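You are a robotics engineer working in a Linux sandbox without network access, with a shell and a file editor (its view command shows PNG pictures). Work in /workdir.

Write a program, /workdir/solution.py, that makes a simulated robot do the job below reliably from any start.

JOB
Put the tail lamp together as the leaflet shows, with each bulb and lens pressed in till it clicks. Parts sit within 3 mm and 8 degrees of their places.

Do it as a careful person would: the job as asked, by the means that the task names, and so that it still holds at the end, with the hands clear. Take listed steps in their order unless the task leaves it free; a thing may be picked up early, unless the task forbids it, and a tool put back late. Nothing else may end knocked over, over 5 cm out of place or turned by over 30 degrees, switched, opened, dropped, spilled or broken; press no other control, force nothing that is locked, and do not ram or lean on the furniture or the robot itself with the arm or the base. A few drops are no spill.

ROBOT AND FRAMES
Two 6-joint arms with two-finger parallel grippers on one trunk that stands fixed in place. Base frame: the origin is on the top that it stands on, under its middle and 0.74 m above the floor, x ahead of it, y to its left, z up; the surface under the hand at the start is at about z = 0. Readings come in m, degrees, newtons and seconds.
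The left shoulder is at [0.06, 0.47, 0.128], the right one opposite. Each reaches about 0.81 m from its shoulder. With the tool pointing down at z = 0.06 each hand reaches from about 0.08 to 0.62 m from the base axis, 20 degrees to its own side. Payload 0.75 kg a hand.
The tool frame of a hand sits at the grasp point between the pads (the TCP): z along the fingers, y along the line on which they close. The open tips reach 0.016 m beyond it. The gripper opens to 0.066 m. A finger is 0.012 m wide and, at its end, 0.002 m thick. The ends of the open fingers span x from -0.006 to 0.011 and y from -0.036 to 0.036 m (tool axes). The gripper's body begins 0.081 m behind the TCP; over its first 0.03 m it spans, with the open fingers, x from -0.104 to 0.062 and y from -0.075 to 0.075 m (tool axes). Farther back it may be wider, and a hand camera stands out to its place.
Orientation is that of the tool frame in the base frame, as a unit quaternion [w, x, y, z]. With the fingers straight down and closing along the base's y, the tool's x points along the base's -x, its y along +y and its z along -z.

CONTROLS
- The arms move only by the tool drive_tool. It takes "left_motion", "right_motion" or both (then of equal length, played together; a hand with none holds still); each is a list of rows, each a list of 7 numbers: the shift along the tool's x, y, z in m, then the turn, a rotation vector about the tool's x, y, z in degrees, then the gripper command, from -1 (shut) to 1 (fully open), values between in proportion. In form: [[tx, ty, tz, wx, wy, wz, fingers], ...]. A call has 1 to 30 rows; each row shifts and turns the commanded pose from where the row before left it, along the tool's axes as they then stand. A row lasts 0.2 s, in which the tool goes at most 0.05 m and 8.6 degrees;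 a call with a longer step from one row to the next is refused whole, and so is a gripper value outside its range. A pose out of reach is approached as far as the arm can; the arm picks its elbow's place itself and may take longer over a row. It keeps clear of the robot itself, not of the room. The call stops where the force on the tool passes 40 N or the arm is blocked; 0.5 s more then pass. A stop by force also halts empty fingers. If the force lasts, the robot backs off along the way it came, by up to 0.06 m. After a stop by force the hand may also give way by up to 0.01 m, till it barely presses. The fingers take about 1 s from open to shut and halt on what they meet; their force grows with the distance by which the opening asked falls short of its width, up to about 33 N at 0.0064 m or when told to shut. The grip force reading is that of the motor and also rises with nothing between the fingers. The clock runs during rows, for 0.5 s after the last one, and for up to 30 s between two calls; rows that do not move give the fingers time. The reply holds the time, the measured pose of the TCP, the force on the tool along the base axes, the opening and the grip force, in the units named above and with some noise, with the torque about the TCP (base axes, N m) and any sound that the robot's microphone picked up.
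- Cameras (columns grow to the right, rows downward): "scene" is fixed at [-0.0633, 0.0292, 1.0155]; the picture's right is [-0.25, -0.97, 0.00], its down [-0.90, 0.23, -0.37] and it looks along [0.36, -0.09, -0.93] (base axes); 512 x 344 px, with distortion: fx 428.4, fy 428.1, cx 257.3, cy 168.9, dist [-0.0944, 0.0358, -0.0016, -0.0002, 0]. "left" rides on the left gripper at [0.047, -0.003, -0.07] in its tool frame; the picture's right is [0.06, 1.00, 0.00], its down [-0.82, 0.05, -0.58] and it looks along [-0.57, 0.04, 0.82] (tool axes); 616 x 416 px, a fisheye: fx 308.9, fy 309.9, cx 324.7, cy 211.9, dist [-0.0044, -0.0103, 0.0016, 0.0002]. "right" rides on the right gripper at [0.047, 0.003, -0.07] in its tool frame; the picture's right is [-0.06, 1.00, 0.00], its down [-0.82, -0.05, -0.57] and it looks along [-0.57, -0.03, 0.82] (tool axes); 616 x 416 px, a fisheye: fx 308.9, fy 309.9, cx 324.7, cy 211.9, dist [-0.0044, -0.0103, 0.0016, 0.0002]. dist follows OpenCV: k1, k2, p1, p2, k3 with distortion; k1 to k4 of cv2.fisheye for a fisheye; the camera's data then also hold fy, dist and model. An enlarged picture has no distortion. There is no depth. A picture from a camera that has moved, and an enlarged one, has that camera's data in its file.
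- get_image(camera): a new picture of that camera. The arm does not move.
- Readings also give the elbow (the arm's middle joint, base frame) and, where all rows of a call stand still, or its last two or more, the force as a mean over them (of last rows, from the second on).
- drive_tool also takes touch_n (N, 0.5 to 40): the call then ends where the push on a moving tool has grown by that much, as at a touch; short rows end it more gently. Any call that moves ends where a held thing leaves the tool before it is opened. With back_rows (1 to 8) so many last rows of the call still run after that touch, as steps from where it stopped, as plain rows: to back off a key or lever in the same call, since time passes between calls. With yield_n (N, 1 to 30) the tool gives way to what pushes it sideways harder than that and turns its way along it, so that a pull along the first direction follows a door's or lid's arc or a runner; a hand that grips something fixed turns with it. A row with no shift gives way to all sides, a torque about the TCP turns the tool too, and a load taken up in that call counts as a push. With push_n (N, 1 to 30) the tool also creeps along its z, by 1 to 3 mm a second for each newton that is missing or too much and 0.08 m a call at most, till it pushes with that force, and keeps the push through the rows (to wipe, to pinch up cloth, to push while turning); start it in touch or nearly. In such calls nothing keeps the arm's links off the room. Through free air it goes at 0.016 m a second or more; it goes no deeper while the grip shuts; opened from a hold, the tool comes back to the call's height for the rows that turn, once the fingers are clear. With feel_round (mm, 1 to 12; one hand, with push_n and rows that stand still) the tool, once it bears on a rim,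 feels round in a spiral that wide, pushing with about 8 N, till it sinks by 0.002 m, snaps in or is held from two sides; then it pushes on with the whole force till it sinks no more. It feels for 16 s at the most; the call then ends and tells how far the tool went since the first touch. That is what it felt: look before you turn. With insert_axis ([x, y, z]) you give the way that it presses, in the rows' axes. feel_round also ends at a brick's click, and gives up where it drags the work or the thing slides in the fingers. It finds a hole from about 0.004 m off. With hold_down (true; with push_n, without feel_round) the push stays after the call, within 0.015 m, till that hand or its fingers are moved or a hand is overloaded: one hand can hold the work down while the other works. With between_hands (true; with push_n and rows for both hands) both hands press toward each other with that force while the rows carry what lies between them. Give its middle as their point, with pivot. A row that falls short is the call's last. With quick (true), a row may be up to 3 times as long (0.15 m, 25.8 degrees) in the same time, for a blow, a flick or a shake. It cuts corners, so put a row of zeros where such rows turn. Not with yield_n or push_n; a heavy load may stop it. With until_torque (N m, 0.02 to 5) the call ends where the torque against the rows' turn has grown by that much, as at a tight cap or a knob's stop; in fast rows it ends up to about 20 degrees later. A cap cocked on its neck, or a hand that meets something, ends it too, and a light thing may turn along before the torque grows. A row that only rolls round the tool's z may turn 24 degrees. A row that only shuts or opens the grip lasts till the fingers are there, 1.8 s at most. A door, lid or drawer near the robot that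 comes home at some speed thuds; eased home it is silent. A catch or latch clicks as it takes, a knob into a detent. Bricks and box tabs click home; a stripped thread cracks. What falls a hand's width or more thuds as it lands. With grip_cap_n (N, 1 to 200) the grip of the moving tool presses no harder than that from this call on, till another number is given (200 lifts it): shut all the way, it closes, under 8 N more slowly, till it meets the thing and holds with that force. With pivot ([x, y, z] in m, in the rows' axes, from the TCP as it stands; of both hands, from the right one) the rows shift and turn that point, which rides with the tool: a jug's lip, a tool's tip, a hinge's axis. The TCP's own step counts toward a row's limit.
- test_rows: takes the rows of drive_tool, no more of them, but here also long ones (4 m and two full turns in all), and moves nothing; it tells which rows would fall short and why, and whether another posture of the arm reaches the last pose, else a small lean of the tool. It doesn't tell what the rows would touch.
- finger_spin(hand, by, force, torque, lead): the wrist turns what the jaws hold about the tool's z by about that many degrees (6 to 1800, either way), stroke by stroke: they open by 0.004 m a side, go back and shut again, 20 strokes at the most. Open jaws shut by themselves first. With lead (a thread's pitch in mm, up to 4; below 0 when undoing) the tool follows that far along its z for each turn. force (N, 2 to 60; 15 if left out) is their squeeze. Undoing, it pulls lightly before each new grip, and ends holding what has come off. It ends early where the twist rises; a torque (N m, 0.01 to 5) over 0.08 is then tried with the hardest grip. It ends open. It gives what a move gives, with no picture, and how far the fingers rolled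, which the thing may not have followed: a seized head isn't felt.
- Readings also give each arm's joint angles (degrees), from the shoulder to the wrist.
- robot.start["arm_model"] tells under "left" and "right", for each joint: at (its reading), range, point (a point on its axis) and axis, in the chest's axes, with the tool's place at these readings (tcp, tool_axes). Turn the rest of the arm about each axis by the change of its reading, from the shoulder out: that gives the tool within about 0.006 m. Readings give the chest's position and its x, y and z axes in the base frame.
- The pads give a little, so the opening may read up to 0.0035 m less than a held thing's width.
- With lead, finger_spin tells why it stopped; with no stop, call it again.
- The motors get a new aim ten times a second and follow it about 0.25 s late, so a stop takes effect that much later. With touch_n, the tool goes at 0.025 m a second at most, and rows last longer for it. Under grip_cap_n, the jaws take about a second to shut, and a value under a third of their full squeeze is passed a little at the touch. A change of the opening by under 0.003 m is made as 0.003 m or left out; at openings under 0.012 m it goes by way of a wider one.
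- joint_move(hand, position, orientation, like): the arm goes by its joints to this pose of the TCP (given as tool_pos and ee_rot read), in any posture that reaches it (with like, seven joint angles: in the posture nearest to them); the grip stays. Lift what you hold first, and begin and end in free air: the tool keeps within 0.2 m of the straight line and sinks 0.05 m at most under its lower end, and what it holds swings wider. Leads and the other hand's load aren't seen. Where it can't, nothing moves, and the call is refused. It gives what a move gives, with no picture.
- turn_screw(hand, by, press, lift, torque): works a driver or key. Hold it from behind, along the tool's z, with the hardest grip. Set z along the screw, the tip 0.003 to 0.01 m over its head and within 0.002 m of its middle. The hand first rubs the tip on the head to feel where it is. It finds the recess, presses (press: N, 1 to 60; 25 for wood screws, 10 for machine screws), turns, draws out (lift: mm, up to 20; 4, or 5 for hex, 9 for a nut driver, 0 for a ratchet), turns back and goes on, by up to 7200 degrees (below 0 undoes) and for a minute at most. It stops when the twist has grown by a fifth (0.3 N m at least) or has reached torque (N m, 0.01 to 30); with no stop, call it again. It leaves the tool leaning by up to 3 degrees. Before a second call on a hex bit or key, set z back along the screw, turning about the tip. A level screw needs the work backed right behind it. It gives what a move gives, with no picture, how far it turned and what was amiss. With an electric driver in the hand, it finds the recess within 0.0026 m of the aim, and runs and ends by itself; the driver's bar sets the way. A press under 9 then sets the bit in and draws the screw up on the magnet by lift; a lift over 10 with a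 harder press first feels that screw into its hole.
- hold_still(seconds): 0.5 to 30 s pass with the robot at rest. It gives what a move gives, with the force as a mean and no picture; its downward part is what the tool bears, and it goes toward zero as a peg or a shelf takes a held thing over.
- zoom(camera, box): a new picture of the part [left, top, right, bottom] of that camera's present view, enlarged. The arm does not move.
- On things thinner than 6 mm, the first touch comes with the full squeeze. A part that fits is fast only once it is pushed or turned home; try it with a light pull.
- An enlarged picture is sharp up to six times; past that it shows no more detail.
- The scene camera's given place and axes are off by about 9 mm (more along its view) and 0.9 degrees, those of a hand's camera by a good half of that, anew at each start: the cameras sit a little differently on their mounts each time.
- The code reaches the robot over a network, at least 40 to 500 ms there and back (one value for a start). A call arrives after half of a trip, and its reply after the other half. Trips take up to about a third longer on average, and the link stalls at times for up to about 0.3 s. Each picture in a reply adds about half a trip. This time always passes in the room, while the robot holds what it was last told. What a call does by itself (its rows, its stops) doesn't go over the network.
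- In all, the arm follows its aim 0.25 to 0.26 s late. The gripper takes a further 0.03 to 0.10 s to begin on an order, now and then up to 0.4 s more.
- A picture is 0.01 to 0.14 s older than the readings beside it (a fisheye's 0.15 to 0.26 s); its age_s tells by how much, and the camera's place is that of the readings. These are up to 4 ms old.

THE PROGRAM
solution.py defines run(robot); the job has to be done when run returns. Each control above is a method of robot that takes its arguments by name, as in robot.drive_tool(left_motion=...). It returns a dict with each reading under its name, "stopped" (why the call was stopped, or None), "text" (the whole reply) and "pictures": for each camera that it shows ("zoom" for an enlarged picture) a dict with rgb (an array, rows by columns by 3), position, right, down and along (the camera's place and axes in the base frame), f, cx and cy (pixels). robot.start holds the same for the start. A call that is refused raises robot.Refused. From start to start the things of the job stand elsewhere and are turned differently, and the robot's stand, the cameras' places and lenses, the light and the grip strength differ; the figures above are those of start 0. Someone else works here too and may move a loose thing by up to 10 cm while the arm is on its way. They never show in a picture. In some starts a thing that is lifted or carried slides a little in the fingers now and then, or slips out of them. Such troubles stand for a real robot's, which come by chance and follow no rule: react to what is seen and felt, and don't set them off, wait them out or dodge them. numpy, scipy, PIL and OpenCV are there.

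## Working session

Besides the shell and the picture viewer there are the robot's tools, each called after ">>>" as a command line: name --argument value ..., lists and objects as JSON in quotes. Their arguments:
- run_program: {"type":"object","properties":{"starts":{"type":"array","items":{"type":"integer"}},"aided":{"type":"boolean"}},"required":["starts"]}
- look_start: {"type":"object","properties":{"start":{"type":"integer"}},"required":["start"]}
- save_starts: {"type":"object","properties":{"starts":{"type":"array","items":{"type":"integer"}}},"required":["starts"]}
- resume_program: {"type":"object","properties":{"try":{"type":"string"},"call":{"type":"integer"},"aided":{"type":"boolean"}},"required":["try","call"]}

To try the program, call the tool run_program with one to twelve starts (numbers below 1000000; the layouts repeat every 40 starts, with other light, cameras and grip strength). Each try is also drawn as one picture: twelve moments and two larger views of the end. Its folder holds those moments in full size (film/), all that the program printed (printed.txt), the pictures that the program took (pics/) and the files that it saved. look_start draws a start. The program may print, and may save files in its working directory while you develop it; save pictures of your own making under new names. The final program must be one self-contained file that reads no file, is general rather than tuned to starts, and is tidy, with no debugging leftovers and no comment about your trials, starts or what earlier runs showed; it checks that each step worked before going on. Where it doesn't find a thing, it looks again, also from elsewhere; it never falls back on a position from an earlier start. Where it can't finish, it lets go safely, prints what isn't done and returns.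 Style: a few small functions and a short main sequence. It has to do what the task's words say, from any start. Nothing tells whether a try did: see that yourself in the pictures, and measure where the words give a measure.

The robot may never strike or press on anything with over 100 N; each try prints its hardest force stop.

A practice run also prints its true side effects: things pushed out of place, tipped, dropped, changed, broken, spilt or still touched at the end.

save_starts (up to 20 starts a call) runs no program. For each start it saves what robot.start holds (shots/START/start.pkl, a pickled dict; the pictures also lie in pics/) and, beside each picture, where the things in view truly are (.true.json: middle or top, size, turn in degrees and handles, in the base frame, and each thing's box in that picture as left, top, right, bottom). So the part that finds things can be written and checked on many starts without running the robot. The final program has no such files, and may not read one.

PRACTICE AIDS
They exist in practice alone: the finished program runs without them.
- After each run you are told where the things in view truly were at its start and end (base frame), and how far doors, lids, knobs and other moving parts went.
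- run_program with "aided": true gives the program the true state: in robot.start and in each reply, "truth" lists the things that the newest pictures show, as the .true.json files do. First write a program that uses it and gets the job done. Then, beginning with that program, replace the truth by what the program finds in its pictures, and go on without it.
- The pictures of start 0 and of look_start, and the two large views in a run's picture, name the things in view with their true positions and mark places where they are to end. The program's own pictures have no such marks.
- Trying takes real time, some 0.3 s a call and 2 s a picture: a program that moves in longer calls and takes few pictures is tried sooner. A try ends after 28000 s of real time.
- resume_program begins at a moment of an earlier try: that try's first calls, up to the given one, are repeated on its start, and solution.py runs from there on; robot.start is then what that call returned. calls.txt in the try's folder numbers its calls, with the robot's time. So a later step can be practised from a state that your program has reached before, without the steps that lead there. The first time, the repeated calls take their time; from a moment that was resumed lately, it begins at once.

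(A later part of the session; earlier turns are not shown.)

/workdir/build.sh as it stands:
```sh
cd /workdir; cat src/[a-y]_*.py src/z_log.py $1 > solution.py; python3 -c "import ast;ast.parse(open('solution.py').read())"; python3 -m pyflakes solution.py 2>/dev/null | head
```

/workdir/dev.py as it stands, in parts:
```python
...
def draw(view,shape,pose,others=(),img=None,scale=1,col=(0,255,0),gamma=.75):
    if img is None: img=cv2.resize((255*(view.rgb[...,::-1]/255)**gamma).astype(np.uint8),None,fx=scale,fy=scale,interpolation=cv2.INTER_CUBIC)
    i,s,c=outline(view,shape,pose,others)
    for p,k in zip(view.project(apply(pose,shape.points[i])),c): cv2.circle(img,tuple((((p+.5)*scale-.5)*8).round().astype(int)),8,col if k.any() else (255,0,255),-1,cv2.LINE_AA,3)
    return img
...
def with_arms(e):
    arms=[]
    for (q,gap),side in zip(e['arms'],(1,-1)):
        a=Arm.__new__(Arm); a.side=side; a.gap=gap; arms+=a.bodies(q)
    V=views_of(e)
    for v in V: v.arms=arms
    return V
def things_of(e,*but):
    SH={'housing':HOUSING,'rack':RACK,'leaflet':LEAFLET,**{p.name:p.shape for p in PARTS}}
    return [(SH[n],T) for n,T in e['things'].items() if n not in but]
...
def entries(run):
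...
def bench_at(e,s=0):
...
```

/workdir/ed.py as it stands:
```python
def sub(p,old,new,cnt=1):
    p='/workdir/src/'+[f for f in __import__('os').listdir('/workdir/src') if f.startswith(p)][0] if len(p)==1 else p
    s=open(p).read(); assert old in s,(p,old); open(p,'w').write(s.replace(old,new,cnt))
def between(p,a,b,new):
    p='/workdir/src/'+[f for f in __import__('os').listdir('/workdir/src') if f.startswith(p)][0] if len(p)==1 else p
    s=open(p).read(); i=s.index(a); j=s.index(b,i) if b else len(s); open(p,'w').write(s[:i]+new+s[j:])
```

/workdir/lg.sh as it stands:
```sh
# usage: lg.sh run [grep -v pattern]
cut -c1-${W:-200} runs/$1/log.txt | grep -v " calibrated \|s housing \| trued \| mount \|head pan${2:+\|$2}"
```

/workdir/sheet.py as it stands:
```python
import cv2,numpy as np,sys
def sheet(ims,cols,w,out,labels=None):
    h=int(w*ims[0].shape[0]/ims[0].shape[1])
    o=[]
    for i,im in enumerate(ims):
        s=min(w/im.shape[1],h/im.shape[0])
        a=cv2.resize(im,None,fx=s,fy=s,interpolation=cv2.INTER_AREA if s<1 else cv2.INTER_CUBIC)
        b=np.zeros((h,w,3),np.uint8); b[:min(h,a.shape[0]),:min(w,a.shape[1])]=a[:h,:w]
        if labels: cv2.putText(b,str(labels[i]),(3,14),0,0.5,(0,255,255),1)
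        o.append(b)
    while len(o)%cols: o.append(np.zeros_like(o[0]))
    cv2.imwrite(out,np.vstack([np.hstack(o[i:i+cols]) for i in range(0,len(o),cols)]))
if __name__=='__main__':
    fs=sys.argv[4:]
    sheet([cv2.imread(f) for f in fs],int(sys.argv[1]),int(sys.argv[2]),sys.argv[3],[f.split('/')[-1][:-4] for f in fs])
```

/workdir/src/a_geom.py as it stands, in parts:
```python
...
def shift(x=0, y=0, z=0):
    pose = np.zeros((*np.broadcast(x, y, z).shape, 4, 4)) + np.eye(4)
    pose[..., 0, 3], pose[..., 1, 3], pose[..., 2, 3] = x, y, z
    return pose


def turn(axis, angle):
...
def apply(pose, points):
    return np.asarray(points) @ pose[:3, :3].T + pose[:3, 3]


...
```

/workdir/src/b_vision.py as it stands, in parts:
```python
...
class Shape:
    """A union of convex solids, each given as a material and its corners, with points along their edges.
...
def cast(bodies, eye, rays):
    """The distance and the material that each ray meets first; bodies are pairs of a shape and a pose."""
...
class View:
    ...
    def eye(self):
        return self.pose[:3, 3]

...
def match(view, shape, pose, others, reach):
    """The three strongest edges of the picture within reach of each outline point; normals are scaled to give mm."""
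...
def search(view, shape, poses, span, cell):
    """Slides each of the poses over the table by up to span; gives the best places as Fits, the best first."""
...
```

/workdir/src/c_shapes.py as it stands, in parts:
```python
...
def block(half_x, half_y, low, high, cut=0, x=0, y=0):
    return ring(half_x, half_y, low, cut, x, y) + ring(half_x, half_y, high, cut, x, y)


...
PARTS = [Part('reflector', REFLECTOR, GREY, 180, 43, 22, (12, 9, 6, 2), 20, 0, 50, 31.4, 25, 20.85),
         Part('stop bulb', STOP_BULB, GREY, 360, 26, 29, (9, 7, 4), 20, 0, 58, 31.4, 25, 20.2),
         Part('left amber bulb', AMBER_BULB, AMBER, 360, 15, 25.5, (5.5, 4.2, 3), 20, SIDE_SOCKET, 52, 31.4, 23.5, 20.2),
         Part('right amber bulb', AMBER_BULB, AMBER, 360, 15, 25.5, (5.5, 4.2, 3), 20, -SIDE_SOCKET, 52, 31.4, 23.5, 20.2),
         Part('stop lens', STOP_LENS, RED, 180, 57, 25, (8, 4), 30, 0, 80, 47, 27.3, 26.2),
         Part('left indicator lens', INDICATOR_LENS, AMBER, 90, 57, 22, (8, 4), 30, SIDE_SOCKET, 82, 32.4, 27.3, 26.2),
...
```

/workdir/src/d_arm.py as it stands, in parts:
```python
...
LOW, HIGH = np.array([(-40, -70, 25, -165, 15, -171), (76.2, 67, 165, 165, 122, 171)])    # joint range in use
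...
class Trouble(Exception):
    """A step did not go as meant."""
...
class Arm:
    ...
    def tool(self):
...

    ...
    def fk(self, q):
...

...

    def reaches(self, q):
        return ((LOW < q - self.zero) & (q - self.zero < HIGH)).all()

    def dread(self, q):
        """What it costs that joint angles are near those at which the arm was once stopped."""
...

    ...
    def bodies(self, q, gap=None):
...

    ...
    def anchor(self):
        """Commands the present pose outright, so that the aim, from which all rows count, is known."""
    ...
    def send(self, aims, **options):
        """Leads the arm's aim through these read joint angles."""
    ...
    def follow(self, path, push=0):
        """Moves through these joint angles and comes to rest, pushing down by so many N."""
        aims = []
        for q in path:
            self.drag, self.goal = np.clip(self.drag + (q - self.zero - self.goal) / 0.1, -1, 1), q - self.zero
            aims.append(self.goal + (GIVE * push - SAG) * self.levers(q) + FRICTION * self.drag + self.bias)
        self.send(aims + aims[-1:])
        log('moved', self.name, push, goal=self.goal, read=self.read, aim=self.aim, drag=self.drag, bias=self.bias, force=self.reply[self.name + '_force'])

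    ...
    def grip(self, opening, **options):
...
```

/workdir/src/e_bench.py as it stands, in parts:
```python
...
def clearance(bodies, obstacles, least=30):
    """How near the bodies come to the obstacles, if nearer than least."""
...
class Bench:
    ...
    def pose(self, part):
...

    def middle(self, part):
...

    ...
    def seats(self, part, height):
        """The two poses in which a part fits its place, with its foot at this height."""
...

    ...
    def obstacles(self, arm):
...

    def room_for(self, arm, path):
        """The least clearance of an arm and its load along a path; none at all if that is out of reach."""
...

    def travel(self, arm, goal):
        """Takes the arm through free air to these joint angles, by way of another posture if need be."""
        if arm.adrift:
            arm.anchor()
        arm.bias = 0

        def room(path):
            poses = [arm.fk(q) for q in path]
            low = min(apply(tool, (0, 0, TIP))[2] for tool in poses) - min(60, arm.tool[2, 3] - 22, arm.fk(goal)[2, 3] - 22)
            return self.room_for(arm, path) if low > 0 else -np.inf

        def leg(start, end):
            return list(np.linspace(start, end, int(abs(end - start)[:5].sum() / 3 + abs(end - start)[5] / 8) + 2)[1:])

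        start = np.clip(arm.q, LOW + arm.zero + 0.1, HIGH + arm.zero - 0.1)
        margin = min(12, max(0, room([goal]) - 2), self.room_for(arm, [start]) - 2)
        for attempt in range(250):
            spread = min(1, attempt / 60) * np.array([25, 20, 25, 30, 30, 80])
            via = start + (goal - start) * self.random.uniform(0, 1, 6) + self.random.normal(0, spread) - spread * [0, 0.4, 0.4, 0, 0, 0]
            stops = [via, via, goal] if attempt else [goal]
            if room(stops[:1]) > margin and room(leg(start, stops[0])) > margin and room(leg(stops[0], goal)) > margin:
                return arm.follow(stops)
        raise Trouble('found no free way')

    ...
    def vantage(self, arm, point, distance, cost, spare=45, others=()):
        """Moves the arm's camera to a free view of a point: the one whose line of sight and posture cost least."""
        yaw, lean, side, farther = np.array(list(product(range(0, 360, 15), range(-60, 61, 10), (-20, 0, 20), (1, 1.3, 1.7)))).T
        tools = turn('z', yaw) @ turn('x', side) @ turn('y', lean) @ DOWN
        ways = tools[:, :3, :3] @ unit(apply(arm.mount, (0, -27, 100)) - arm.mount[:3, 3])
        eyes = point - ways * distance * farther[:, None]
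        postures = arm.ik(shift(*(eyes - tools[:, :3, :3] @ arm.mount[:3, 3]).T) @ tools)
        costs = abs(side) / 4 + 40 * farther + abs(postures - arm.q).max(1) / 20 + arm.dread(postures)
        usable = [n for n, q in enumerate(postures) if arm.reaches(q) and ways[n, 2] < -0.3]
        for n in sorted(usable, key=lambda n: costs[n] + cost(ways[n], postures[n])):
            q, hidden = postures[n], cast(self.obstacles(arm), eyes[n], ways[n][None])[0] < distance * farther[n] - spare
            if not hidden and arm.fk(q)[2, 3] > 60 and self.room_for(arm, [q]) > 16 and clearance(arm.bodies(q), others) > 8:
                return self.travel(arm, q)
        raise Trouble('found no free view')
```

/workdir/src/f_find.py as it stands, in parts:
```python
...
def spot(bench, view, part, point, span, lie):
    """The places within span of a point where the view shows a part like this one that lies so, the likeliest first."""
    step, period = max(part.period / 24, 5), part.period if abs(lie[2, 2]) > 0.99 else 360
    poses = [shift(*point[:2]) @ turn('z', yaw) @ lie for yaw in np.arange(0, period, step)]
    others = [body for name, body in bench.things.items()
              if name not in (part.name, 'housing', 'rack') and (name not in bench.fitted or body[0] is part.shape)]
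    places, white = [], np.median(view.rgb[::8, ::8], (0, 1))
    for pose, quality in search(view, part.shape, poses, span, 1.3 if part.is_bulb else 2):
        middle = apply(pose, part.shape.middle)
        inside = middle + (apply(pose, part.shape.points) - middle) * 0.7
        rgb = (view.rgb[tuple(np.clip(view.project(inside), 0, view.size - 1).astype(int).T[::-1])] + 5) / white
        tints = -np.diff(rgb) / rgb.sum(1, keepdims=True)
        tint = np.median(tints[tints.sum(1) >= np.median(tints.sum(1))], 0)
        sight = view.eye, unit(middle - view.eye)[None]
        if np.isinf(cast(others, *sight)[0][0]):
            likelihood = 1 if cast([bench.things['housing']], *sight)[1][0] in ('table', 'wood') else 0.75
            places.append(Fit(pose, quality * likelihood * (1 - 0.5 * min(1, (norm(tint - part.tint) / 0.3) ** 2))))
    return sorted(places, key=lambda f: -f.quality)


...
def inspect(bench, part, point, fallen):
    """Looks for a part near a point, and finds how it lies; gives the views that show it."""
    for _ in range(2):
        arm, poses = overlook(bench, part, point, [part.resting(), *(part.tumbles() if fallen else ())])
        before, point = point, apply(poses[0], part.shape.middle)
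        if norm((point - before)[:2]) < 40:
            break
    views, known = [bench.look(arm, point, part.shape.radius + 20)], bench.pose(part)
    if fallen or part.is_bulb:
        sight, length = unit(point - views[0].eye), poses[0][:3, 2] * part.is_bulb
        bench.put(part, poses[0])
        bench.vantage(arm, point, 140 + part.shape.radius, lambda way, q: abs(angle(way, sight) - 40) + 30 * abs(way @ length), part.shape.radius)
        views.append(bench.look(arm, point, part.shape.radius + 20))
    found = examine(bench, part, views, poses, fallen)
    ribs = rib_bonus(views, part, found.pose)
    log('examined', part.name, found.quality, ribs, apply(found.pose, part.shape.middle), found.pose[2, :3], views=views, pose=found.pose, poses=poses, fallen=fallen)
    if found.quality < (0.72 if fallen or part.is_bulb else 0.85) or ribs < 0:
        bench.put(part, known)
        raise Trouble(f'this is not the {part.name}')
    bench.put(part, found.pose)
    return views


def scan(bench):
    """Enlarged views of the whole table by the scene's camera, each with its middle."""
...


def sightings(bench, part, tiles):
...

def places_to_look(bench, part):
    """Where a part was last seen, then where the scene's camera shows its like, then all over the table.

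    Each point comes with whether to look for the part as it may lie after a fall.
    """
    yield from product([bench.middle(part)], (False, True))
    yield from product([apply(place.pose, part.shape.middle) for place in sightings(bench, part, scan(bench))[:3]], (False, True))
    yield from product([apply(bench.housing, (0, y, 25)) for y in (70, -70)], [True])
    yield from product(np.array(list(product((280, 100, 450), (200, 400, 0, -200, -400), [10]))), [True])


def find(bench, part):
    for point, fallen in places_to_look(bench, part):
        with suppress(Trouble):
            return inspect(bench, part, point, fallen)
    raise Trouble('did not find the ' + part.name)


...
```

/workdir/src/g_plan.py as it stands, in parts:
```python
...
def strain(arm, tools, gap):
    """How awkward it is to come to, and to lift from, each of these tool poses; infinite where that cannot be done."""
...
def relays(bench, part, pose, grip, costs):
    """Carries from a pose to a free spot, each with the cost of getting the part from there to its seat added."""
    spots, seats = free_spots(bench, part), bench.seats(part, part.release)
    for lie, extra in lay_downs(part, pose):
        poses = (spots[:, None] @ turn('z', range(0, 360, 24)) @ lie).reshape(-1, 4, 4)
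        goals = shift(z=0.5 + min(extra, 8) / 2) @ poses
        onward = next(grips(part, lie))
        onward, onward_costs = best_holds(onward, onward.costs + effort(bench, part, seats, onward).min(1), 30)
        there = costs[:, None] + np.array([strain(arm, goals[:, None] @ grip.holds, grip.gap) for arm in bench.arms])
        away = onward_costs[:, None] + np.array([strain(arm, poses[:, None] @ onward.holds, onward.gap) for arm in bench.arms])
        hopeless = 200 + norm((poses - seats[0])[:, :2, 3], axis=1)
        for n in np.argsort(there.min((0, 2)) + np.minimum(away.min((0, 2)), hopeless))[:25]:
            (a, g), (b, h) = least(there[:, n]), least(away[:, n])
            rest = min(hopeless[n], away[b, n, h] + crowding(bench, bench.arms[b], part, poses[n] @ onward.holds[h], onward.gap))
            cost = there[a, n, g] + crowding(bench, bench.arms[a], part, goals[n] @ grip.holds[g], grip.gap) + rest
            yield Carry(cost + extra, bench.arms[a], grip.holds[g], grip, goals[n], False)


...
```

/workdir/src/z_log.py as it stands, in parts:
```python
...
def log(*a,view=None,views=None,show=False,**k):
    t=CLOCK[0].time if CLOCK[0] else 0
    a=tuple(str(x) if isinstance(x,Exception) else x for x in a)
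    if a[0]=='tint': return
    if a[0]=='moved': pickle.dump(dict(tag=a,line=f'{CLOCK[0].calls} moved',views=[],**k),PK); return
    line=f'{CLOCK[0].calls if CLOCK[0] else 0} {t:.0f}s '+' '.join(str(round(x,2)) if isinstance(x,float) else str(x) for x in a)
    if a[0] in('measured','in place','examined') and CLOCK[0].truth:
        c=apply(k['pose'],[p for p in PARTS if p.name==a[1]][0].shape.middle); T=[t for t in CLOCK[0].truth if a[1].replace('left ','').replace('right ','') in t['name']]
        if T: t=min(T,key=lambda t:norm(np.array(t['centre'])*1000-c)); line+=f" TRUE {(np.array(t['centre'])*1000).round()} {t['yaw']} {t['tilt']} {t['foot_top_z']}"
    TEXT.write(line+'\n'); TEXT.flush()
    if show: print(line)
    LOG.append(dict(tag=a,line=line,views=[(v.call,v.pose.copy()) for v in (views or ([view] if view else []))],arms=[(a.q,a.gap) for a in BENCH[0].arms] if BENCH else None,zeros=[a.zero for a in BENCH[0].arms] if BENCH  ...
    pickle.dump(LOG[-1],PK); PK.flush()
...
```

```bash
cd /workdir && python3 - <<'E'
import os; os.environ['PARTS']='a b c d e f g h'
from dev import *
L=entries('020_start3')
for i,e in enumerate(L):
    if e['tag'][0]=='TROUBLE':
        b=bench_at(e,3); a=b.arms[0]; print(e['line'][:40],a.read,a.zero[0].round(1),a.tool[:3,3],[round(clearance([bd],[(Shape([('arm',block(90, 90, 0, 175, 53, 60, 470))]),np.eye(4))],200)) for bd in a.bodies(a.q)])
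E
```

```text
199 377s TROUBLE left amber bulb a pose  [ 38.93  -9.78 149.43  26.35  58.75  38.47] 0.9 [135.   320.96  23.9 ] [-7, 58, 196]
214 398s TROUBLE left amber bulb a pose  [ 34.97  -5.61 148.14  28.51  61.13  32.85] 0.9 [137.5  322.58  20.62] [-2, 60, 200]
229 419s TROUBLE left amber bulb a pose  [ 35.02  -5.33 148.17  28.77  61.16  32.66] 0.9 [136.54 322.21  20.09] [-2, 61, 200]
244 441s TROUBLE left amber bulb a pose  [ 35.02  -4.92 147.99  29.06  61.38  32.46] 0.9 [136.08 321.35  19.95] [-1, 62, 200]
261 464s TROUBLE left amber bulb a pose  [ 35.71  -5.67 148.6   29.04  60.16  32.97] 0.9 [135.46 320.79  18.83] [-3, 58, 200]
276 485s TROUBLE left amber bulb a pose  [ 38.64 -10.21 149.65  26.23  58.34  37.98] 0.9 [136.49 321.52  23.94] [-7, 59, 196]
291 506s TROUBLE left amber bulb a pose  [ 35.62  -6.21 148.33  28.74  61.2   32.84] 0.9 [135.25 321.26  22.09] [-3, 58, 200]
306 527s TROUBLE left amber bulb a pose  [ 35.5   -6.17 148.34  28.89  60.94  33.16] 0.9 [136.1  320.73  21.69] [-2, 59, 200]
```

```bash
cd /workdir && python3 - <<'E'
from ed import *
sub('d',"""    def reaches(self, q):
        return ((LOW < q - self.zero) & (q - self.zero < HIGH)).all()
""","""    def reaches(self, q, spare=0):
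        return ((LOW + spare < q - self.zero) & (q - self.zero < HIGH - spare)).all()
""")
sub('d',"""        self.send(aims + aims[-1:])""","""        self.send(list(np.minimum(aims + aims[-1:], HIGH + (0.2, 2, 2, 2, 2, 2))))""")
sub('e',"""        if arm.adrift:
            arm.anchor()
        arm.bias = 0
""","""        first, arm.bias = 20 * arm.adrift, 0
        if arm.adrift:
            arm.anchor()
""")
sub('e',"for attempt in range(250):","for attempt in range(first, 250):")
between('e',"        costs = abs(side) / 4",None,'''        costs = abs(side) / 4 + 40 * farther + abs(postures - arm.q).max(1) / 20
        costs = {n: costs[n] + cost(ways[n], q) for n, q in enumerate(postures) if arm.reaches(q, 1.5) and ways[n, 2] < -0.3}

        def is_free(n):
            q, hidden = postures[n], cast(self.obstacles(arm), eyes[n], ways[n][None])[0] < distance * farther[n] - spare
            return not hidden and arm.fk(q)[2, 3] > 60 and self.room_for(arm, [q]) > 16 and clearance(arm.bodies(q), others) > 8

        for _ in range(3):
            with suppress(Trouble, StopIteration):
                best = next(filter(is_free, sorted(costs, key=lambda n: costs[n] + arm.dread(postures[n]))))
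                del costs[best]
                return self.travel(arm, postures[best])
        raise Trouble('found no free view')
''')
sub('f',"""        find(bench, part)
    for left""","""        with suppress(Trouble):
            find(bench, part)
    for left""")
E
sh build.sh
```

```text
(no output)
```

>>> run_program --starts '[3]' --aided true

```text
start 3: the program ran to its end; ended at 1023 s after 536 calls; force stops 0; side effects: none; picture: runs/027_start3/film.png
truly, at the start (base frame, m): lamp reflector middle [0.322, 0.253, 0.013], turned -108.0 degrees; stop bulb middle [0.119, 0.071, 0.013], turned -80.0 degrees; amber bulb middle [0.117, 0.315, 0.008], turned -167.0 degrees; amber bulb middle [0.38, 0.039, 0.008], turned -137.0 degrees; stop lens middle [0.131, -0.113, 0.023], turned 82.0 degrees; indicator lens middle [0.318, -0.264, 0.02], turned 22.0 degrees; indicator lens middle [0.185, -0.362, 0.02], turned -116.0 degrees; leaflet middle [0.528, -0.009, 0.133], turned -89.0 degrees
truly, at the end (base frame, m): lamp reflector middle [0.265, -0.02, 0.033], turned 88.0 degrees; stop bulb middle [0.265, -0.02, 0.043], turned 90.0 degrees; amber bulb middle [0.265, 0.068, 0.039], turned 90.0 degrees; amber bulb middle [0.265, -0.108, 0.039], turned -88.0 degrees; stop lens middle [0.265, -0.02, 0.049], turned 90.0 degrees; indicator lens middle [0.265, 0.068, 0.046], turned 90.0 degrees; indicator lens middle [0.265, -0.108, 0.046], turned 90.0 degrees
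```

```bash
cd /workdir; cat > sm.py <<'E'
# short summary of runs: python3 sm.py 027
import sys,glob,re
for d in sorted(glob.glob(f'/workdir/runs/{sys.argv[1]}_*'),key=lambda d:int(d.split('start')[1])):
    out=[];cur=None
    for l in open(d+'/log.txt'):
        w=l.split()
        if len(w)<3 or not w[0].isdigit(): out.append('!'+l.strip()[:80]); continue
        t=w[2]
        if t=='plan':
            m=re.match(r'.* plan (.*) (left|right) (True|False) (\S+) (\S+) (\d+) (\d+)',l); n=''.join(x[0] for x in m[1].split())
            out.append(('| '+n+':' if n!=cur else '')+f"{m[2][0]}{'S' if m[3]=='True' else 'r'}{float(m[4]):.0f}"); cur=n
        elif t=='lowered': out.append('v')
        elif t=='measured': out.append('.')
        elif t=='press' and w[-1]!='0': out.append('P'+w[3])
        elif t=='TROUBLE': out.append(f"[{w[0]} {' '.join(w[3:])[-44:]}]")
        elif t=='DROP': out.append(f"<{w[0]} {' '.join(w[2:])}>")
        elif t=='examined' and float(re.search(r'[a-z] ([\d.]+) ',l)[1])<.72: out.append('x')
        elif t=='spot' and not re.search(r'[a-z] 1 \[',l): out.append('F')
    print(d.split('start')[1],w[1] if len(w)>1 else '',' '.join(out).replace(' .','.').replace(' v','v'))
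E
python3 sm.py 027; W=150 sh lg.sh 027_start3 "spot\|fixture\|press\|told" | sed 's/TRUE.*//' | tr -s ' ' | sed -n '9,50p'
```

```text
3 1017s F x F x F x F x F F x F F F F x F F F F | r:lS2....v. | sb:lS35...v. P12 | lab:lS21...v. P12 | rab:lr27 rS26.....v. P12 | sl:rr8 F rS0...v. P24 | lil:rS1.....v. P16 | ril:rS1.....v. P16
95 211s examined right indicator lens 0.47 -0.0 [180.2 179.1 25. ] [-0. -0. 1.] 
102 232s examined right indicator lens 0.4 0 [178.9 176.7 58.6] [-1. -0. -0.2] 
115 272s examined right indicator lens 0.46 0 [180.5 271.2 35.9] [-1. -0. 0.2] 
127 310s examined right indicator lens 0.95 0.09 [ 188.3 -361. 19.8] [-0. 0. 1.] 
131 319s examined reflector 0.98 0 [324.4 256.1 12.7] [ 0. -0. 1.] 
136 326s examined left amber bulb 0.95 0 [119.4 318.1 7.2] [0. 1. 0.] 
136 326s surveyed
140 331s examined reflector 0.98 0 [324.2 255.9 12.8] [ 0. -0. 1.] 
140 331s plan reflector left True 2.4 43 0 0 [267.2 -17.8 25. ]
143 338s pregrasp reflector 0.96 0.97 [ 0.2 -0.1 0.1 -0.1 -0.1 0. ]
146 343s gripped reflector 42.3 18.2 [-0.3 1.3 1.1 -0.2 -0.1 -0.1]
151 355s measured reflector 0.89 [ 0.3 -0.2 0.4 0. -0.2 -0. ] [ 0.2 -0.9 52.4 -0.1 0. 0. ] 
156 362s measured reflector 0.9 [-0.3 0.9 -0.3 -0.1 0.4 0. ] [-0.5 1.5 46.5 -0. 0.3 -0. ] 
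162 372s measured reflector 0.88 [ 0.2 -0.2 -0. 0.1 -0.4 0.1] [ 1.5 0.3 37.3 -0.1 -0.3 0.2] 
166 378s measured reflector 0.82 [-0.2 0.4 -0.1 -0.2 0.4 -0.2] [-0.7 0.5 34.7 0.1 0.5 -0.3] 
167 381s lowered [2.4, -3.7, 3.6] [-0.5 1. -3.2]
169 381s measured reflector 0.79 [ 0.5 -0.1 0.2 -0. -0.3 0.1] [-0. 0.8 22. 0.2 0. 0.2] 
174 393s in place reflector 0.92 [-0.1 0.6 -0.6 0.2 -0.3 0.3] 
181 404s examined stop bulb 0.89 0 [122.6 72.2 12.2] [ 0. -1. -0.] 
181 404s plan stop bulb left True 35.32 26 26 65 [267.2 -17.8 25. ]
185 420s pregrasp stop bulb 0.87 0.84 [-1.5 -0.5 1.2 -0. 0.1 0.2]
190 429s gripped stop bulb 24.6 19.0 [ 1.8 0.7 -0.5 -0. 0.1 0.4]
195 440s measured stop bulb 0.87 [-1.9 -0.4 0. -0. 0.9 0.2] [ 2.8 -2.8 62.1 1.4 -0.5 -179.4] 
199 446s measured stop bulb 0.86 [ 1.3 -1.3 -1.1 -1. -0.7 -0.6] [ -1.1 1.4 57.8 0.7 -1.3 179.6] 
202 449s measured stop bulb 0.86 [-0.2 0.3 0.1 2. 0.1 0.1] [ 0.7 -0.2 36.4 -0.5 3.2 179.9] 
203 452s lowered [-4.2, 5.8, 4.5] [-0.3 0. -2.6]
205 452s measured stop bulb 0.76 [-0. -3.7 -0.6 -2.8 0.2 -1.7] [ -0.3 3.7 21.8 -0.8 -4.8 178.1] 
210 467s in place stop bulb 0.9 [-0.3 -0.2 0. -0.2 -1.1 -0.6] 
225 488s examined left amber bulb 0.94 0 [119.2 317.5 6.7] [0. 1. 0.] 
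225 488s plan left amber bulb left True 20.9 15 35 55 [267.3 70.3 23.5]
228 493s pregrasp left amber bulb 0.95 0.92 [ 0.8 0.2 -0.1 0.3 0.2 -0.8]
232 500s gripped left amber bulb 13.6 19.7 [ 0. 0.1 -0.5 -0.3 0.3 0. ]
237 511s measured left amber bulb 0.9 [ 1.6 0.6 0.7 0.6 -0.5 -0.4] [ 3.2 88.8 55.9 0.4 -0.1 -1.5] 
242 518s measured left amber bulb 0.89 [-0.3 0.6 -0.7 -0.6 -0. -0.3] [-0.9 88.1 52.1 -0.5 0. -0.3] 
247 525s measured left amber bulb 0.89 [-0.1 0.3 -0.1 0.1 -0.1 -0.5] [-0.3 88.8 34.2 0.3 0.1 -0.2] 
248 528s lowered [0.7, -1.3, 7.6] [-0.2 0.5 -2. ]
250 528s measured left amber bulb 0.86 [0.1 0. 0.2 0.8 0.1 0.7] [-0.2 88.6 21.7 1.2 -0.2 0.2] 
255 541s in place left amber bulb 0.91 [ 1.1 0.3 -1.7 0. 0.5 -0.2] 
270 562s examined right amber bulb 0.94 0 [381.4 42.1 6.1] [0. 1. 0.] 
270 562s plan right amber bulb left False 27.22 15 0 0 [390. 123.8 8. ]
273 570s pregrasp right amber bulb 0.96 0.93 [-0.8 0.7 -1. 0.2 -0. 0.1]
279 581s gripped right amber bulb 13.8 17.8 [ 0.4 -1. 1.3 0.2 0.2 -0.3]
```

```bash
cd /workdir && ls -la --time-style=full-iso runs/027_start3 | awk '{print $7,$9}' | tr '\n' ' '; echo; W=170 sh lg.sh 027_start3 | sed 's/TRUE.*//' | tr -s ' ' | sed -n '1,12p'; W=170 sh lg.sh 027_start3 | grep "stop lens" | tr -s ' '| head -12 | tail -10
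```

```text
  15:46:35.726747044 . 15:23:00.974679410 .. 00:00:00.000000000 calls.txt 15:46:35.674747041 film 00:00:00.000000000 film.png 15:45:54.406745069 log.pkl 15:45:49.384157972 log.txt 15:45:35.966705038 pics 15:23:01.482811713 printed.txt 15:23:00.983039048 solution.py 
34 82s fixture leaflet 0.32792094 [-1.5 3.8 0.7 0.2 -0.2 0.1] [540.5 0.6]
36 86s fixture rack 0.74615884 [ 0.6 -4.9 -0. 0. -0. 0.5] [178. 227.4]
43 89s scanned
45 119s spot left indicator lens 1 [(0.97, 4)]
46 119s examined left indicator lens 0.96 0.1 [ 319.8 -262.3 20.8] [-0. 0. 1.] 
48 122s spot stop lens 1 [(0.92, 3)]
49 122s examined stop lens 0.93 0.1 [ 133.1 -111.3 22.6] [-0. 0. 1.] 
52 130s spot right amber bulb 1 [(0.93, 1), (0.51, 107)]
55 134s examined right amber bulb 0.96 0 [381.7 40.8 6.8] [-0. -1. 0.] 
57 138s spot stop bulb 1 [(0.92, 0), (0.38, 104)]
60 144s examined stop bulb 0.89 0 [122.1 73.7 12.1] [-0. 1. -0.] 
62 148s spot right indicator lens 1 [(0.36, 26), (0.34, 68)]
351 708s spot stop lens 1 [(0.79, 3)]
352 708s examined stop lens 0.93 0.1 [ 133.4 -111.2 22.6] [-0. 0. 1.] TRUE [ 131. -113. 23.] 82.0 0 [0.0, 0.046]
352 708s plan stop lens right False 8.33 57 11 11 [ 460. -385. 0.5]
355 714s pregrasp stop lens 0.91 0.91 [ 0.1 -0.3 -0. 0.1 -0.1 0.1]
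359 722s gripped stop lens 58.9 32.9 [ 0.2 1. 0.3 -0.1 0.1 -0.1]
368 741s spot stop lens 1 [(0.96, 5)]
369 741s examined stop lens 0.84 0.1 [ 461.4 -384.6 23.4] [ 0. -0. 1.] TRUE [ 459. -387. 23.] -90.0 0 [0.0, 0.046]
371 743s spot stop lens 12 [(0.79, 2), (0.73, 2), (0.71, 2), (0.55, 29), (0.51, 1)]
374 755s examined stop lens 0.91 0.1 [ 461.9 -385.4 26.2] [0. 0. 1.] TRUE [ 459. -387. 23.] -90.0 0 [0.0, 0.046]
374 755s plan stop lens right True 0.0 57 0 0 [267.2 -17.8 27.3]
```

```bash
cd /workdir && cat > t40.py <<'E'
import os; os.environ['PARTS']='a b c d e f g h'
from dev import *
e=[e for e in entries(sys.argv[1]) if e['tag'][0]=='scanned'][0]
ims=[]
for v in with_arms(e):
    im=None
    for S,T in things_of(e): im=draw(v,S,T,v.arms,im)
    ims.append(cv2.resize(im,(420,420)))
cv2.imwrite('v/a.png',np.vstack([np.hstack(ims[5:2:-1]),np.hstack(ims[2::-1])]))
b=bench_at(e,3); del b.things['right indicator lens']
tiles=list(zip(with_arms(e),np.array(list(product((100, 400), (-340, 0, 340), [0])))))
t=time.time()
for f in sightings(b,PARTS[6],tiles)[:5]: print(f.quality,f.pose[:3,3])
print(time.time()-t)
E
python3 t40.py 027_start3
```

```text
0.32680628763655817 [174. 250.   0.]
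0.2628623078923697 [174. 206.   0.]
0.24645300126495337 [170. 176.   0.]
0.19946213836046517 [ 276. -166.    0.]
0.19313779775097345 [ 252. -126.    0.]
2.7855379581451416
```

View /workdir/v/a.png

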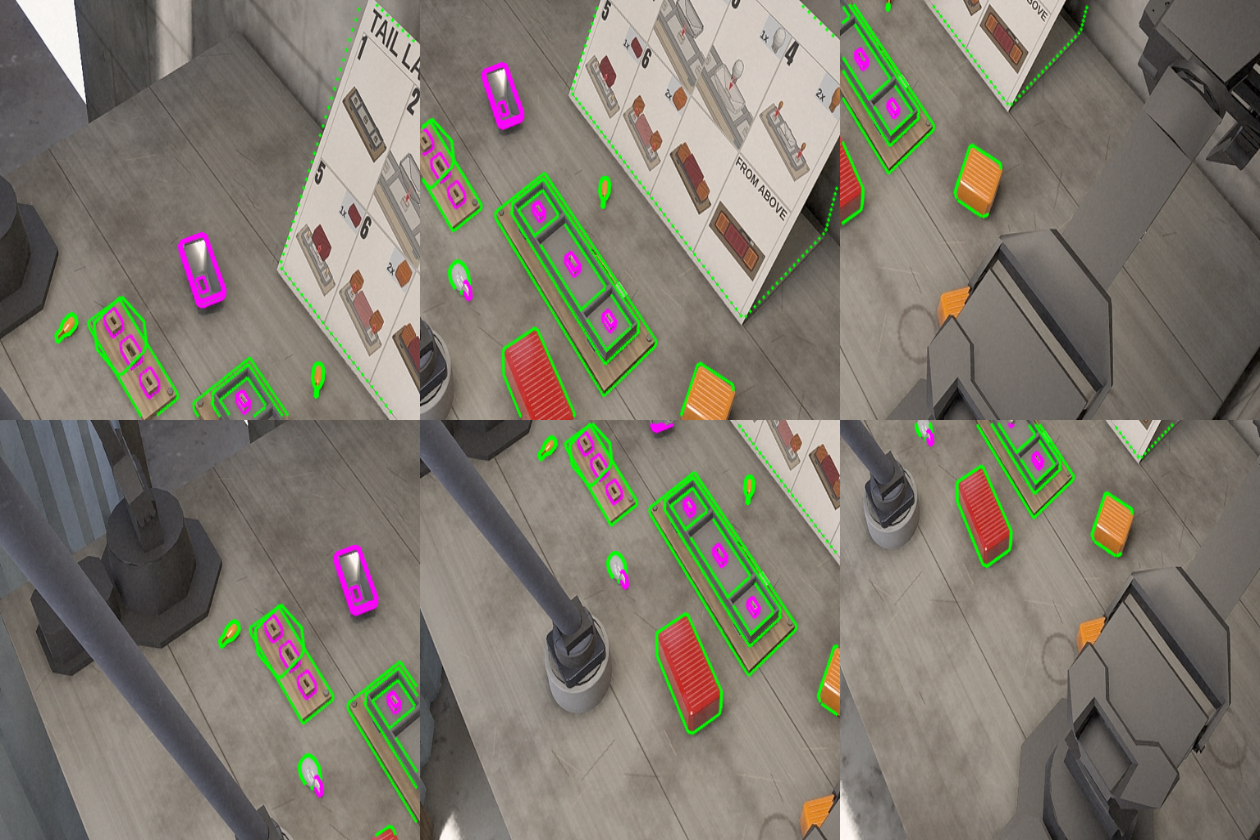

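```bash
cd /workdir && python3 - <<'E'
from ed import *
between('f',"    yield from product([bench.middle(part)]","def find(",'''    yield from product([bench.middle(part)], (False, True))
    likely = [apply(place.pose, part.shape.middle) for place in sightings(bench, part, scan(bench))[:3]]
    housing = [apply(bench.housing, (0, y, 25)) for y in (70, -70)]
    table = np.array(list(product((280, 100, 450), (200, 400, 0, -200, -400), [10])))
    for points, fallen in ((likely, False), (likely[:1] + housing, True), (table, False), (table, True)):
        yield from product(points, [fallen])


''')
sub('f',"""    step, period = max(part.period / 24, 5), part.period if abs(lie[2, 2]) > 0.99 else 360
    poses = [shift(*point[:2]) @ turn('z', yaw) @ lie for yaw in np.arange(0, period, step)]
""","""    yaws = np.arange(0, part.period if abs(lie[2, 2]) > 0.99 else 360, 15 if part.is_bulb else 7.5)
    poses = shift(*point[:2]) @ turn('z', yaws) @ lie
""")
sub('f',"part.is_bulb else 0.85) or","part.is_bulb else 0.8) or")
sub('g',"""        there = costs[:, None] + np.array([strain(arm, goals[:, None] @ grip.holds, grip.gap) for arm in bench.arms])
""","""        detour = sum(norm((poses - end)[:, None, :2, 3], axis=2) for end in (pose, seats[0])) / 150
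        there = costs[:, None] + detour + np.array([strain(arm, goals[:, None] @ grip.holds, grip.gap) for arm in bench.arms])
""")
E
sh build.sh; timeout 200 python3 t18.py 3; python3 - <<'E'
import os; os.environ['PARTS']='a b c d e f g h'
from dev import *
e=[e for e in entries('027_start3') if e['tag'][0]=='scanned'][0]
b=bench_at(e,3); tiles=list(zip(with_arms(e),np.array(list(product((100, 400), (-340, 0, 340), [0])))))
for p in PARTS[:6]: print(p.name,[round(float(f.quality),2) for f in sightings(b,p,tiles)[:3]])
E
```

```text
3 l0>0:2 | l26>65:38 | l35>55:19 | r10>10:30 r35>55:19 | r[66]11>11:11 r5>5:0 | r5>5:0 | r10>10:1 12
reflector [0.8, 0.71, 0.69]
stop bulb [0.83, 0.47, 0.47]
left amber bulb [0.96, 0.38, 0.37]
right amber bulb [0.87, 0.38, 0.37]
stop lens [0.94, 0.27, 0.26]
left indicator lens [0.98, 0.26, 0.25]
```

>>> run_program --starts '[5,7,8,13,14,15,16,17,19,20,21,22]' --aided true

```text
start 5: the program ran to its end; ended at 840 s after 471 calls; force stops 0; side effects: none; picture: runs/028_start5/film.png
truly, at the start (base frame, m): lamp reflector middle [0.416, 0.255, 0.013], turned 90.0 degrees; stop bulb middle [0.198, 0.369, 0.014], turned 61.0 degrees; amber bulb middle [0.399, 0.375, 0.008], turned 126.0 degrees; amber bulb middle [0.346, 0.25, 0.008], turned 154.0 degrees; stop lens middle [0.3, -0.248, 0.023], turned -122.0 degrees; indicator lens middle [0.416, -0.162, 0.02], turned -155.0 degrees; indicator lens middle [0.082, -0.244, 0.02], turned -179.0 degrees; leaflet middle [0.571, 0.051, 0.133], turned -90.0 degrees
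truly, at the end (base frame, m): lamp reflector middle [0.316, 0.03, 0.033], turned 90.0 degrees; stop bulb middle [0.315, 0.03, 0.043], turned 91.0 degrees; amber bulb middle [0.315, 0.118, 0.039], turned 91.0 degrees; amber bulb middle [0.315, -0.058, 0.039], turned -91.0 degrees; stop lens middle [0.315, 0.03, 0.049], turned -90.0 degrees; indicator lens middle [0.315, 0.118, 0.046], turned -90.0 degrees; indicator lens middle [0.315, -0.058, 0.046], turned 90.0 degrees

start 7: the program ran to its end; ended at 546 s after 238 calls; force stops 1, the hardest at 40 N; side effects: amber bulb is still touched; picture: runs/028_start7/film.png
truly, at the start (base frame, m): lamp reflector middle [0.38, 0.308, 0.013], turned -46.0 degrees; stop bulb middle [0.124, -0.101, 0.013], turned -167.0 degrees; amber bulb middle [0.212, 0.381, 0.008], turned -23.0 degrees; amber bulb middle [0.085, -0.004, 0.008], turned 50.0 degrees; stop lens middle [0.242, -0.254, 0.023], turned 59.0 degrees; indicator lens middle [0.24, -0.448, 0.02], turned 87.0 degrees; indicator lens middle [0.006, -0.173, 0.02], turned -63.0 degrees; leaflet middle [0.507, -0.04, 0.133], turned -87.0 degrees
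truly, at the end (base frame, m): lamp reflector middle [0.265, -0.02, 0.033], turned -89.0 degrees; stop bulb middle [0.265, -0.02, 0.043], turned -91.0 degrees; amber bulb middle [0.371, 0.441, 0.306], turned 108.0 degrees; amber bulb middle [0.085, -0.004, 0.008], turned 50.0 degrees; stop lens middle [0.242, -0.254, 0.023], turned 59.0 degrees; indicator lens middle [0.24, -0.448, 0.02], turned 87.0 degrees; indicator lens middle [0.006, -0.173, 0.02], turned -63.0 degrees
Not done: left amber bulb, right amber bulb, stop lens, left indicator lens, right indicator lens (could not put the left amber bulb in).

start 8: the program ran to its end; ended at 2068 s after 1055 calls; force stops 1, the hardest at 40 N; side effects: none; picture: runs/028_start8/film.png
truly, at the start (base frame, m): lamp reflector middle [0.238, 0.452, 0.013], turned 158.0 degrees; stop bulb middle [0.337, 0.262, 0.013], turned 104.0 degrees; amber bulb middle [0.358, 0.19, 0.008], turned 148.0 degrees; amber bulb middle [0.494, 0.222, 0.008], turned -22.0 degrees; stop lens middle [0.12, -0.119, 0.023], turned -139.0 degrees; indicator lens middle [0.091, -0.264, 0.02], turned 75.0 degrees; indicator lens middle [0.278, -0.3, 0.02], turned 142.0 degrees; leaflet middle [0.54, -0.05, 0.133], turned -102.0 degrees
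truly, at the end (base frame, m): lamp reflector middle [0.315, 0.03, 0.033], turned 90.0 degrees; stop bulb middle [0.315, 0.03, 0.043], turned -90.0 degrees; amber bulb middle [0.315, -0.058, 0.039], turned 89.0 degrees; amber bulb middle [0.315, 0.118, 0.039], turned 90.0 degrees; stop lens middle [0.315, 0.03, 0.049], turned 90.0 degrees; indicator lens middle [0.315, 0.118, 0.046], turned 90.0 degrees; indicator lens middle [0.281, -0.178, 0.02], turned 102.0 degrees
Not done: right indicator lens (could not put the right indicator lens in).

start 13: the program ran to its end; ended at 872 s after 482 calls; force stops 0; side effects: none; picture: runs/028_start13/film.png
truly, at the start (base frame, m): lamp reflector middle [0.31, 0.312, 0.013], turned 107.0 degrees; stop bulb middle [0.112, 0.274, 0.013], turned 83.0 degrees; amber bulb middle [0.316, 0.221, 0.008], turned -66.0 degrees; amber bulb middle [0.254, 0.037, 0.01], turned -117.0 degrees; stop lens middle [0.131, -0.049, 0.023], turned -138.0 degrees; indicator lens middle [0.406, 0.039, 0.02], turned 116.0 degrees; indicator lens middle [0.18, -0.299, 0.02], turned -125.0 degrees; leaflet middle [0.569, -0.004, 0.133], turned -87.0 degrees
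truly, at the end (base frame, m): lamp reflector middle [0.315, 0.03, 0.033], turned 90.0 degrees; stop bulb middle [0.315, 0.03, 0.043], turned 90.0 degrees; amber bulb middle [0.315, 0.118, 0.039], turned 90.0 degrees; amber bulb middle [0.315, -0.058, 0.039], turned 88.0 degrees; stop lens middle [0.315, 0.03, 0.049], turned 90.0 degrees; indicator lens middle [0.315, 0.118, 0.046], turned 90.0 degrees; indicator lens middle [0.315, -0.058, 0.046], turned 90.0 degrees

start 14: the program ran to its end; ended at 674 s after 334 calls; force stops 0; side effects: amber bulb is still touched; picture: runs/028_start14/film.png
truly, at the start (base frame, m): lamp reflector middle [0.136, 0.246, 0.013], turned -64.0 degrees; stop bulb middle [0.169, 0.085, 0.013], turned -59.0 degrees; amber bulb middle [0.409, 0.057, 0.008], turned 3.0 degrees; amber bulb middle [0.307, 0.218, 0.008], turned -74.0 degrees; stop lens middle [0.298, -0.222, 0.023], turned 143.0 degrees; indicator lens middle [0.433, -0.318, 0.02], turned -78.0 degrees; indicator lens middle [0.166, -0.335, 0.02], turned -154.0 degrees; leaflet middle [0.562, 0.103, 0.133], turned -95.0 degrees
truly, at the end (base frame, m): lamp reflector middle [0.315, 0.03, 0.033], turned -92.0 degrees; stop bulb middle [0.315, 0.03, 0.043], turned 90.0 degrees; amber bulb middle [0.388, -0.44, 0.307], turned 89.0 degrees; amber bulb middle [0.315, 0.118, 0.039], turned 91.0 degrees; stop lens middle [0.298, -0.222, 0.023], turned 143.0 degrees; indicator lens middle [0.433, -0.318, 0.02], turned -78.0 degrees; indicator lens middle [0.166, -0.335, 0.02], turned -154.0 degrees; leaflet middle [0.562, 0.103, 0.133], turned -95.0 degrees
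Not done: right amber bulb, stop lens, left indicator lens, right indicator lens (could not put the right amber bulb in).

start 15: the program ran to its end; ended at 1112 s after 567 calls; force stops 0; side effects: none; picture: runs/028_start15/film.png
truly, at the start (base frame, m): lamp reflector middle [0.319, 0.164, 0.013], turned -113.0 degrees; stop bulb middle [0.089, -0.012, 0.013], turned -50.0 degrees; amber bulb middle [0.147, -0.006, 0.008], turned 108.0 degrees; amber bulb middle [0.201, 0.381, 0.008], turned 35.0 degrees; stop lens middle [0.32, -0.137, 0.023], turned 99.0 degrees; indicator lens middle [0.189, -0.367, 0.02], turned 50.0 degrees; indicator lens middle [0.065, -0.143, 0.02], turned -61.0 degrees; leaflet middle [0.474, -0.07, 0.133], turned -90.0 degrees
truly, at the end (base frame, m): lamp reflector middle [0.215, -0.07, 0.033], turned 92.0 degrees; amber bulb middle [0.215, -0.158, 0.039], turned 90.0 degrees; amber bulb middle [0.215, 0.018, 0.039], turned 91.0 degrees; stop lens middle [0.215, -0.07, 0.049], turned 90.0 degrees; indicator lens middle [0.215, -0.158, 0.046], turned 90.0 degrees; indicator lens middle [0.215, 0.018, 0.046], turned -90.0 degrees; leaflet middle [0.474, -0.07, 0.133], turned -90.0 degrees

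start 16: the program ran to its end; ended at 869 s after 448 calls; force stops 0; side effects: none; picture: runs/028_start16/film.png
truly, at the start (base frame, m): lamp reflector middle [0.374, 0.242, 0.013], turned 17.0 degrees; stop bulb middle [0.413, -0.01, 0.013], turned 82.0 degrees; amber bulb middle [0.328, 0.33, 0.008], turned -13.0 degrees; amber bulb middle [0.125, 0.279, 0.008], turned -86.0 degrees; stop lens middle [0.411, -0.295, 0.023], turned 93.0 degrees; indicator lens middle [0.263, -0.22, 0.02], turned 83.0 degrees; indicator lens middle [0.17, -0.313, 0.02], turned -108.0 degrees; leaflet middle [0.564, 0.014, 0.133], turned -92.0 degrees
truly, at the end (base frame, m): lamp reflector middle [0.315, 0.03, 0.033], turned -92.0 degrees; stop bulb middle [0.315, 0.03, 0.043], turned -90.0 degrees; amber bulb middle [0.315, 0.118, 0.039], turned 90.0 degrees; amber bulb middle [0.315, -0.058, 0.039], turned -89.0 degrees; stop lens middle [0.315, 0.03, 0.049], turned 90.0 degrees; indicator lens middle [0.315, 0.118, 0.046], turned -90.0 degrees; indicator lens middle [0.315, -0.058, 0.046], turned 90.0 degrees

start 17: the program ran to its end; ended at 1438 s after 721 calls; force stops 1, the hardest at 40 N; side effects: amber bulb is still touched; picture: runs/028_start17/film.png
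truly, at the start (base frame, m): lamp reflector middle [0.008, 0.128, 0.013], turned -21.0 degrees; stop bulb middle [0.15, 0.052, 0.014], turned 122.0 degrees; amber bulb middle [0.315, 0.293, 0.008], turned 55.0 degrees; amber bulb middle [0.16, 0.229, 0.011], turned -76.0 degrees; stop lens middle [0.312, -0.061, 0.023], turned -109.0 degrees; indicator lens middle [0.096, -0.3, 0.02], turned 48.0 degrees; indicator lens middle [0.397, -0.271, 0.02], turned -98.0 degrees; leaflet middle [0.476, 0.001, 0.133], turned -91.0 degrees
truly, at the end (base frame, m): lamp reflector middle [0.215, 0.03, 0.033], turned 90.0 degrees; stop bulb middle [0.215, 0.03, 0.043], turned 91.0 degrees; amber bulb middle [0.215, 0.118, 0.039], turned 90.0 degrees; amber bulb middle [0.374, -0.442, 0.305], turned -74.0 degrees; stop lens middle [0.313, -0.06, 0.023], turned -108.0 degrees; indicator lens middle [0.096, -0.3, 0.02], turned 48.0 degrees; indicator lens middle [0.397, -0.271, 0.02], turned -98.0 degrees
Not done: right amber bulb, stop lens, left indicator lens, right indicator lens (could not put the right amber bulb in).

start 19: the program ran to its end; ended at 2532 s after 1283 calls; force stops 1, the hardest at 41 N; side effects: none; picture: runs/028_start19/film.png
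truly, at the start (base frame, m): lamp reflector middle [0.422, 0.256, 0.013], turned 164.0 degrees; stop bulb middle [0.32, 0.147, 0.013], turned -11.0 degrees; amber bulb middle [0.113, 0.066, 0.008], turned -34.0 degrees; amber bulb middle [0.207, 0.232, 0.008], turned 107.0 degrees; stop lens middle [0.272, -0.349, 0.023], turned -149.0 degrees; indicator lens middle [0.138, -0.234, 0.02], turned -128.0 degrees; indicator lens middle [0.26, -0.242, 0.02], turned 17.0 degrees; leaflet middle [0.474, -0.02, 0.133], turned -90.0 degrees
truly, at the end (base frame, m): lamp reflector middle [0.215, -0.02, 0.033], turned -87.0 degrees; stop bulb middle [0.215, -0.02, 0.043], turned 90.0 degrees; amber bulb middle [0.215, 0.068, 0.039], turned -90.0 degrees; stop lens middle [0.215, -0.02, 0.049], turned -90.0 degrees; indicator lens middle [0.215, 0.068, 0.046], turned -90.0 degrees; indicator lens middle [0.215, -0.108, 0.046], turned -90.0 degrees

start 20: the program ran to its end; ended at 1357 s after 673 calls; force stops 0; side effects: none; picture: runs/028_start20/film.png
truly, at the start (base frame, m): lamp reflector middle [0.33, 0.226, 0.013], turned 157.0 degrees; stop bulb middle [0.397, 0.335, 0.013], turned -76.0 degrees; amber bulb middle [0.355, 0.133, 0.018], turned 101.0 degrees; amber bulb middle [0.388, 0.069, 0.008], turned -47.0 degrees; stop lens middle [0.255, -0.348, 0.023], turned -77.0 degrees; indicator lens middle [0.215, -0.107, 0.02], turned 72.0 degrees; indicator lens middle [0.409, -0.034, 0.02], turned 29.0 degrees; leaflet middle [0.574, -0.031, 0.133], turned -89.0 degrees
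truly, at the end (base frame, m): lamp reflector middle [0.426, 0.503, 0.013], turned 24.0 degrees; stop bulb middle [0.315, 0.03, 0.043], turned 89.0 degrees; amber bulb middle [0.315, 0.118, 0.039], turned 90.0 degrees; amber bulb middle [0.315, -0.058, 0.039], turned 90.0 degrees; stop lens middle [0.315, 0.03, 0.049], turned 90.0 degrees; indicator lens middle [0.315, -0.058, 0.046], turned -90.0 degrees; indicator lens middle [0.315, 0.118, 0.046], turned 90.0 degrees

start 21: the program ran to its end; ended at 1327 s after 711 calls; force stops 0; side effects: none; picture: runs/028_start21/film.png
truly, at the start (base frame, m): lamp reflector middle [0.013, 0.169, 0.013], turned 106.0 degrees; stop bulb middle [0.259, 0.417, 0.013], turned 115.0 degrees; amber bulb middle [0.28, 0.246, 0.007], turned 77.0 degrees; amber bulb middle [0.231, 0.356, 0.015], turned 50.0 degrees; stop lens middle [0.384, -0.205, 0.023], turned -138.0 degrees; indicator lens middle [0.172, -0.053, 0.02], turned -82.0 degrees; indicator lens middle [0.167, -0.146, 0.02], turned -119.0 degrees; leaflet middle [0.567, 0.019, 0.133], turned -89.0 degrees
truly, at the end (base frame, m): stop bulb middle [0.315, 0.03, 0.043], turned 90.0 degrees; amber bulb middle [0.315, -0.058, 0.039], turned 90.0 degrees; amber bulb middle [0.315, 0.118, 0.039], turned 91.0 degrees; stop lens middle [0.315, 0.03, 0.049], turned -90.0 degrees; indicator lens middle [0.315, 0.118, 0.046], turned -90.0 degrees; indicator lens middle [0.315, -0.058, 0.046], turned 90.0 degrees

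start 22: the program ran to its end; ended at 1178 s after 628 calls; force stops 1, the hardest at 42 N; side effects: none; picture: runs/028_start22/film.png
truly, at the start (base frame, m): lamp reflector middle [0.297, 0.212, 0.013], turned -66.0 degrees; stop bulb middle [0.291, 0.108, 0.013], turned -136.0 degrees; amber bulb middle [0.204, 0.336, 0.008], turned -155.0 degrees; amber bulb middle [0.308, -0.019, 0.008], turned -148.0 degrees; stop lens middle [0.012, -0.199, 0.023], turned 26.0 degrees; indicator lens middle [0.294, -0.466, 0.02], turned -57.0 degrees; indicator lens middle [0.169, -0.294, 0.02], turned -85.0 degrees; leaflet middle [0.467, -0.086, 0.133], turned -94.0 degrees
truly, at the end (base frame, m): lamp reflector middle [0.215, -0.071, 0.033], turned -90.0 degrees; stop bulb middle [0.215, -0.07, 0.043], turned 90.0 degrees; amber bulb middle [0.215, 0.018, 0.039], turned 90.0 degrees; amber bulb middle [0.215, -0.158, 0.039], turned -90.0 degrees; stop lens middle [0.215, -0.07, 0.049], turned -90.0 degrees; indicator lens middle [0.215, -0.158, 0.047], turned 90.0 degrees; indicator lens middle [0.215, 0.018, 0.046], turned 90.0 degrees; leaflet middle [0.467, -0.086, 0.133], turned -94.0 degrees
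Not done: right indicator lens (could not put the right indicator lens in).
```

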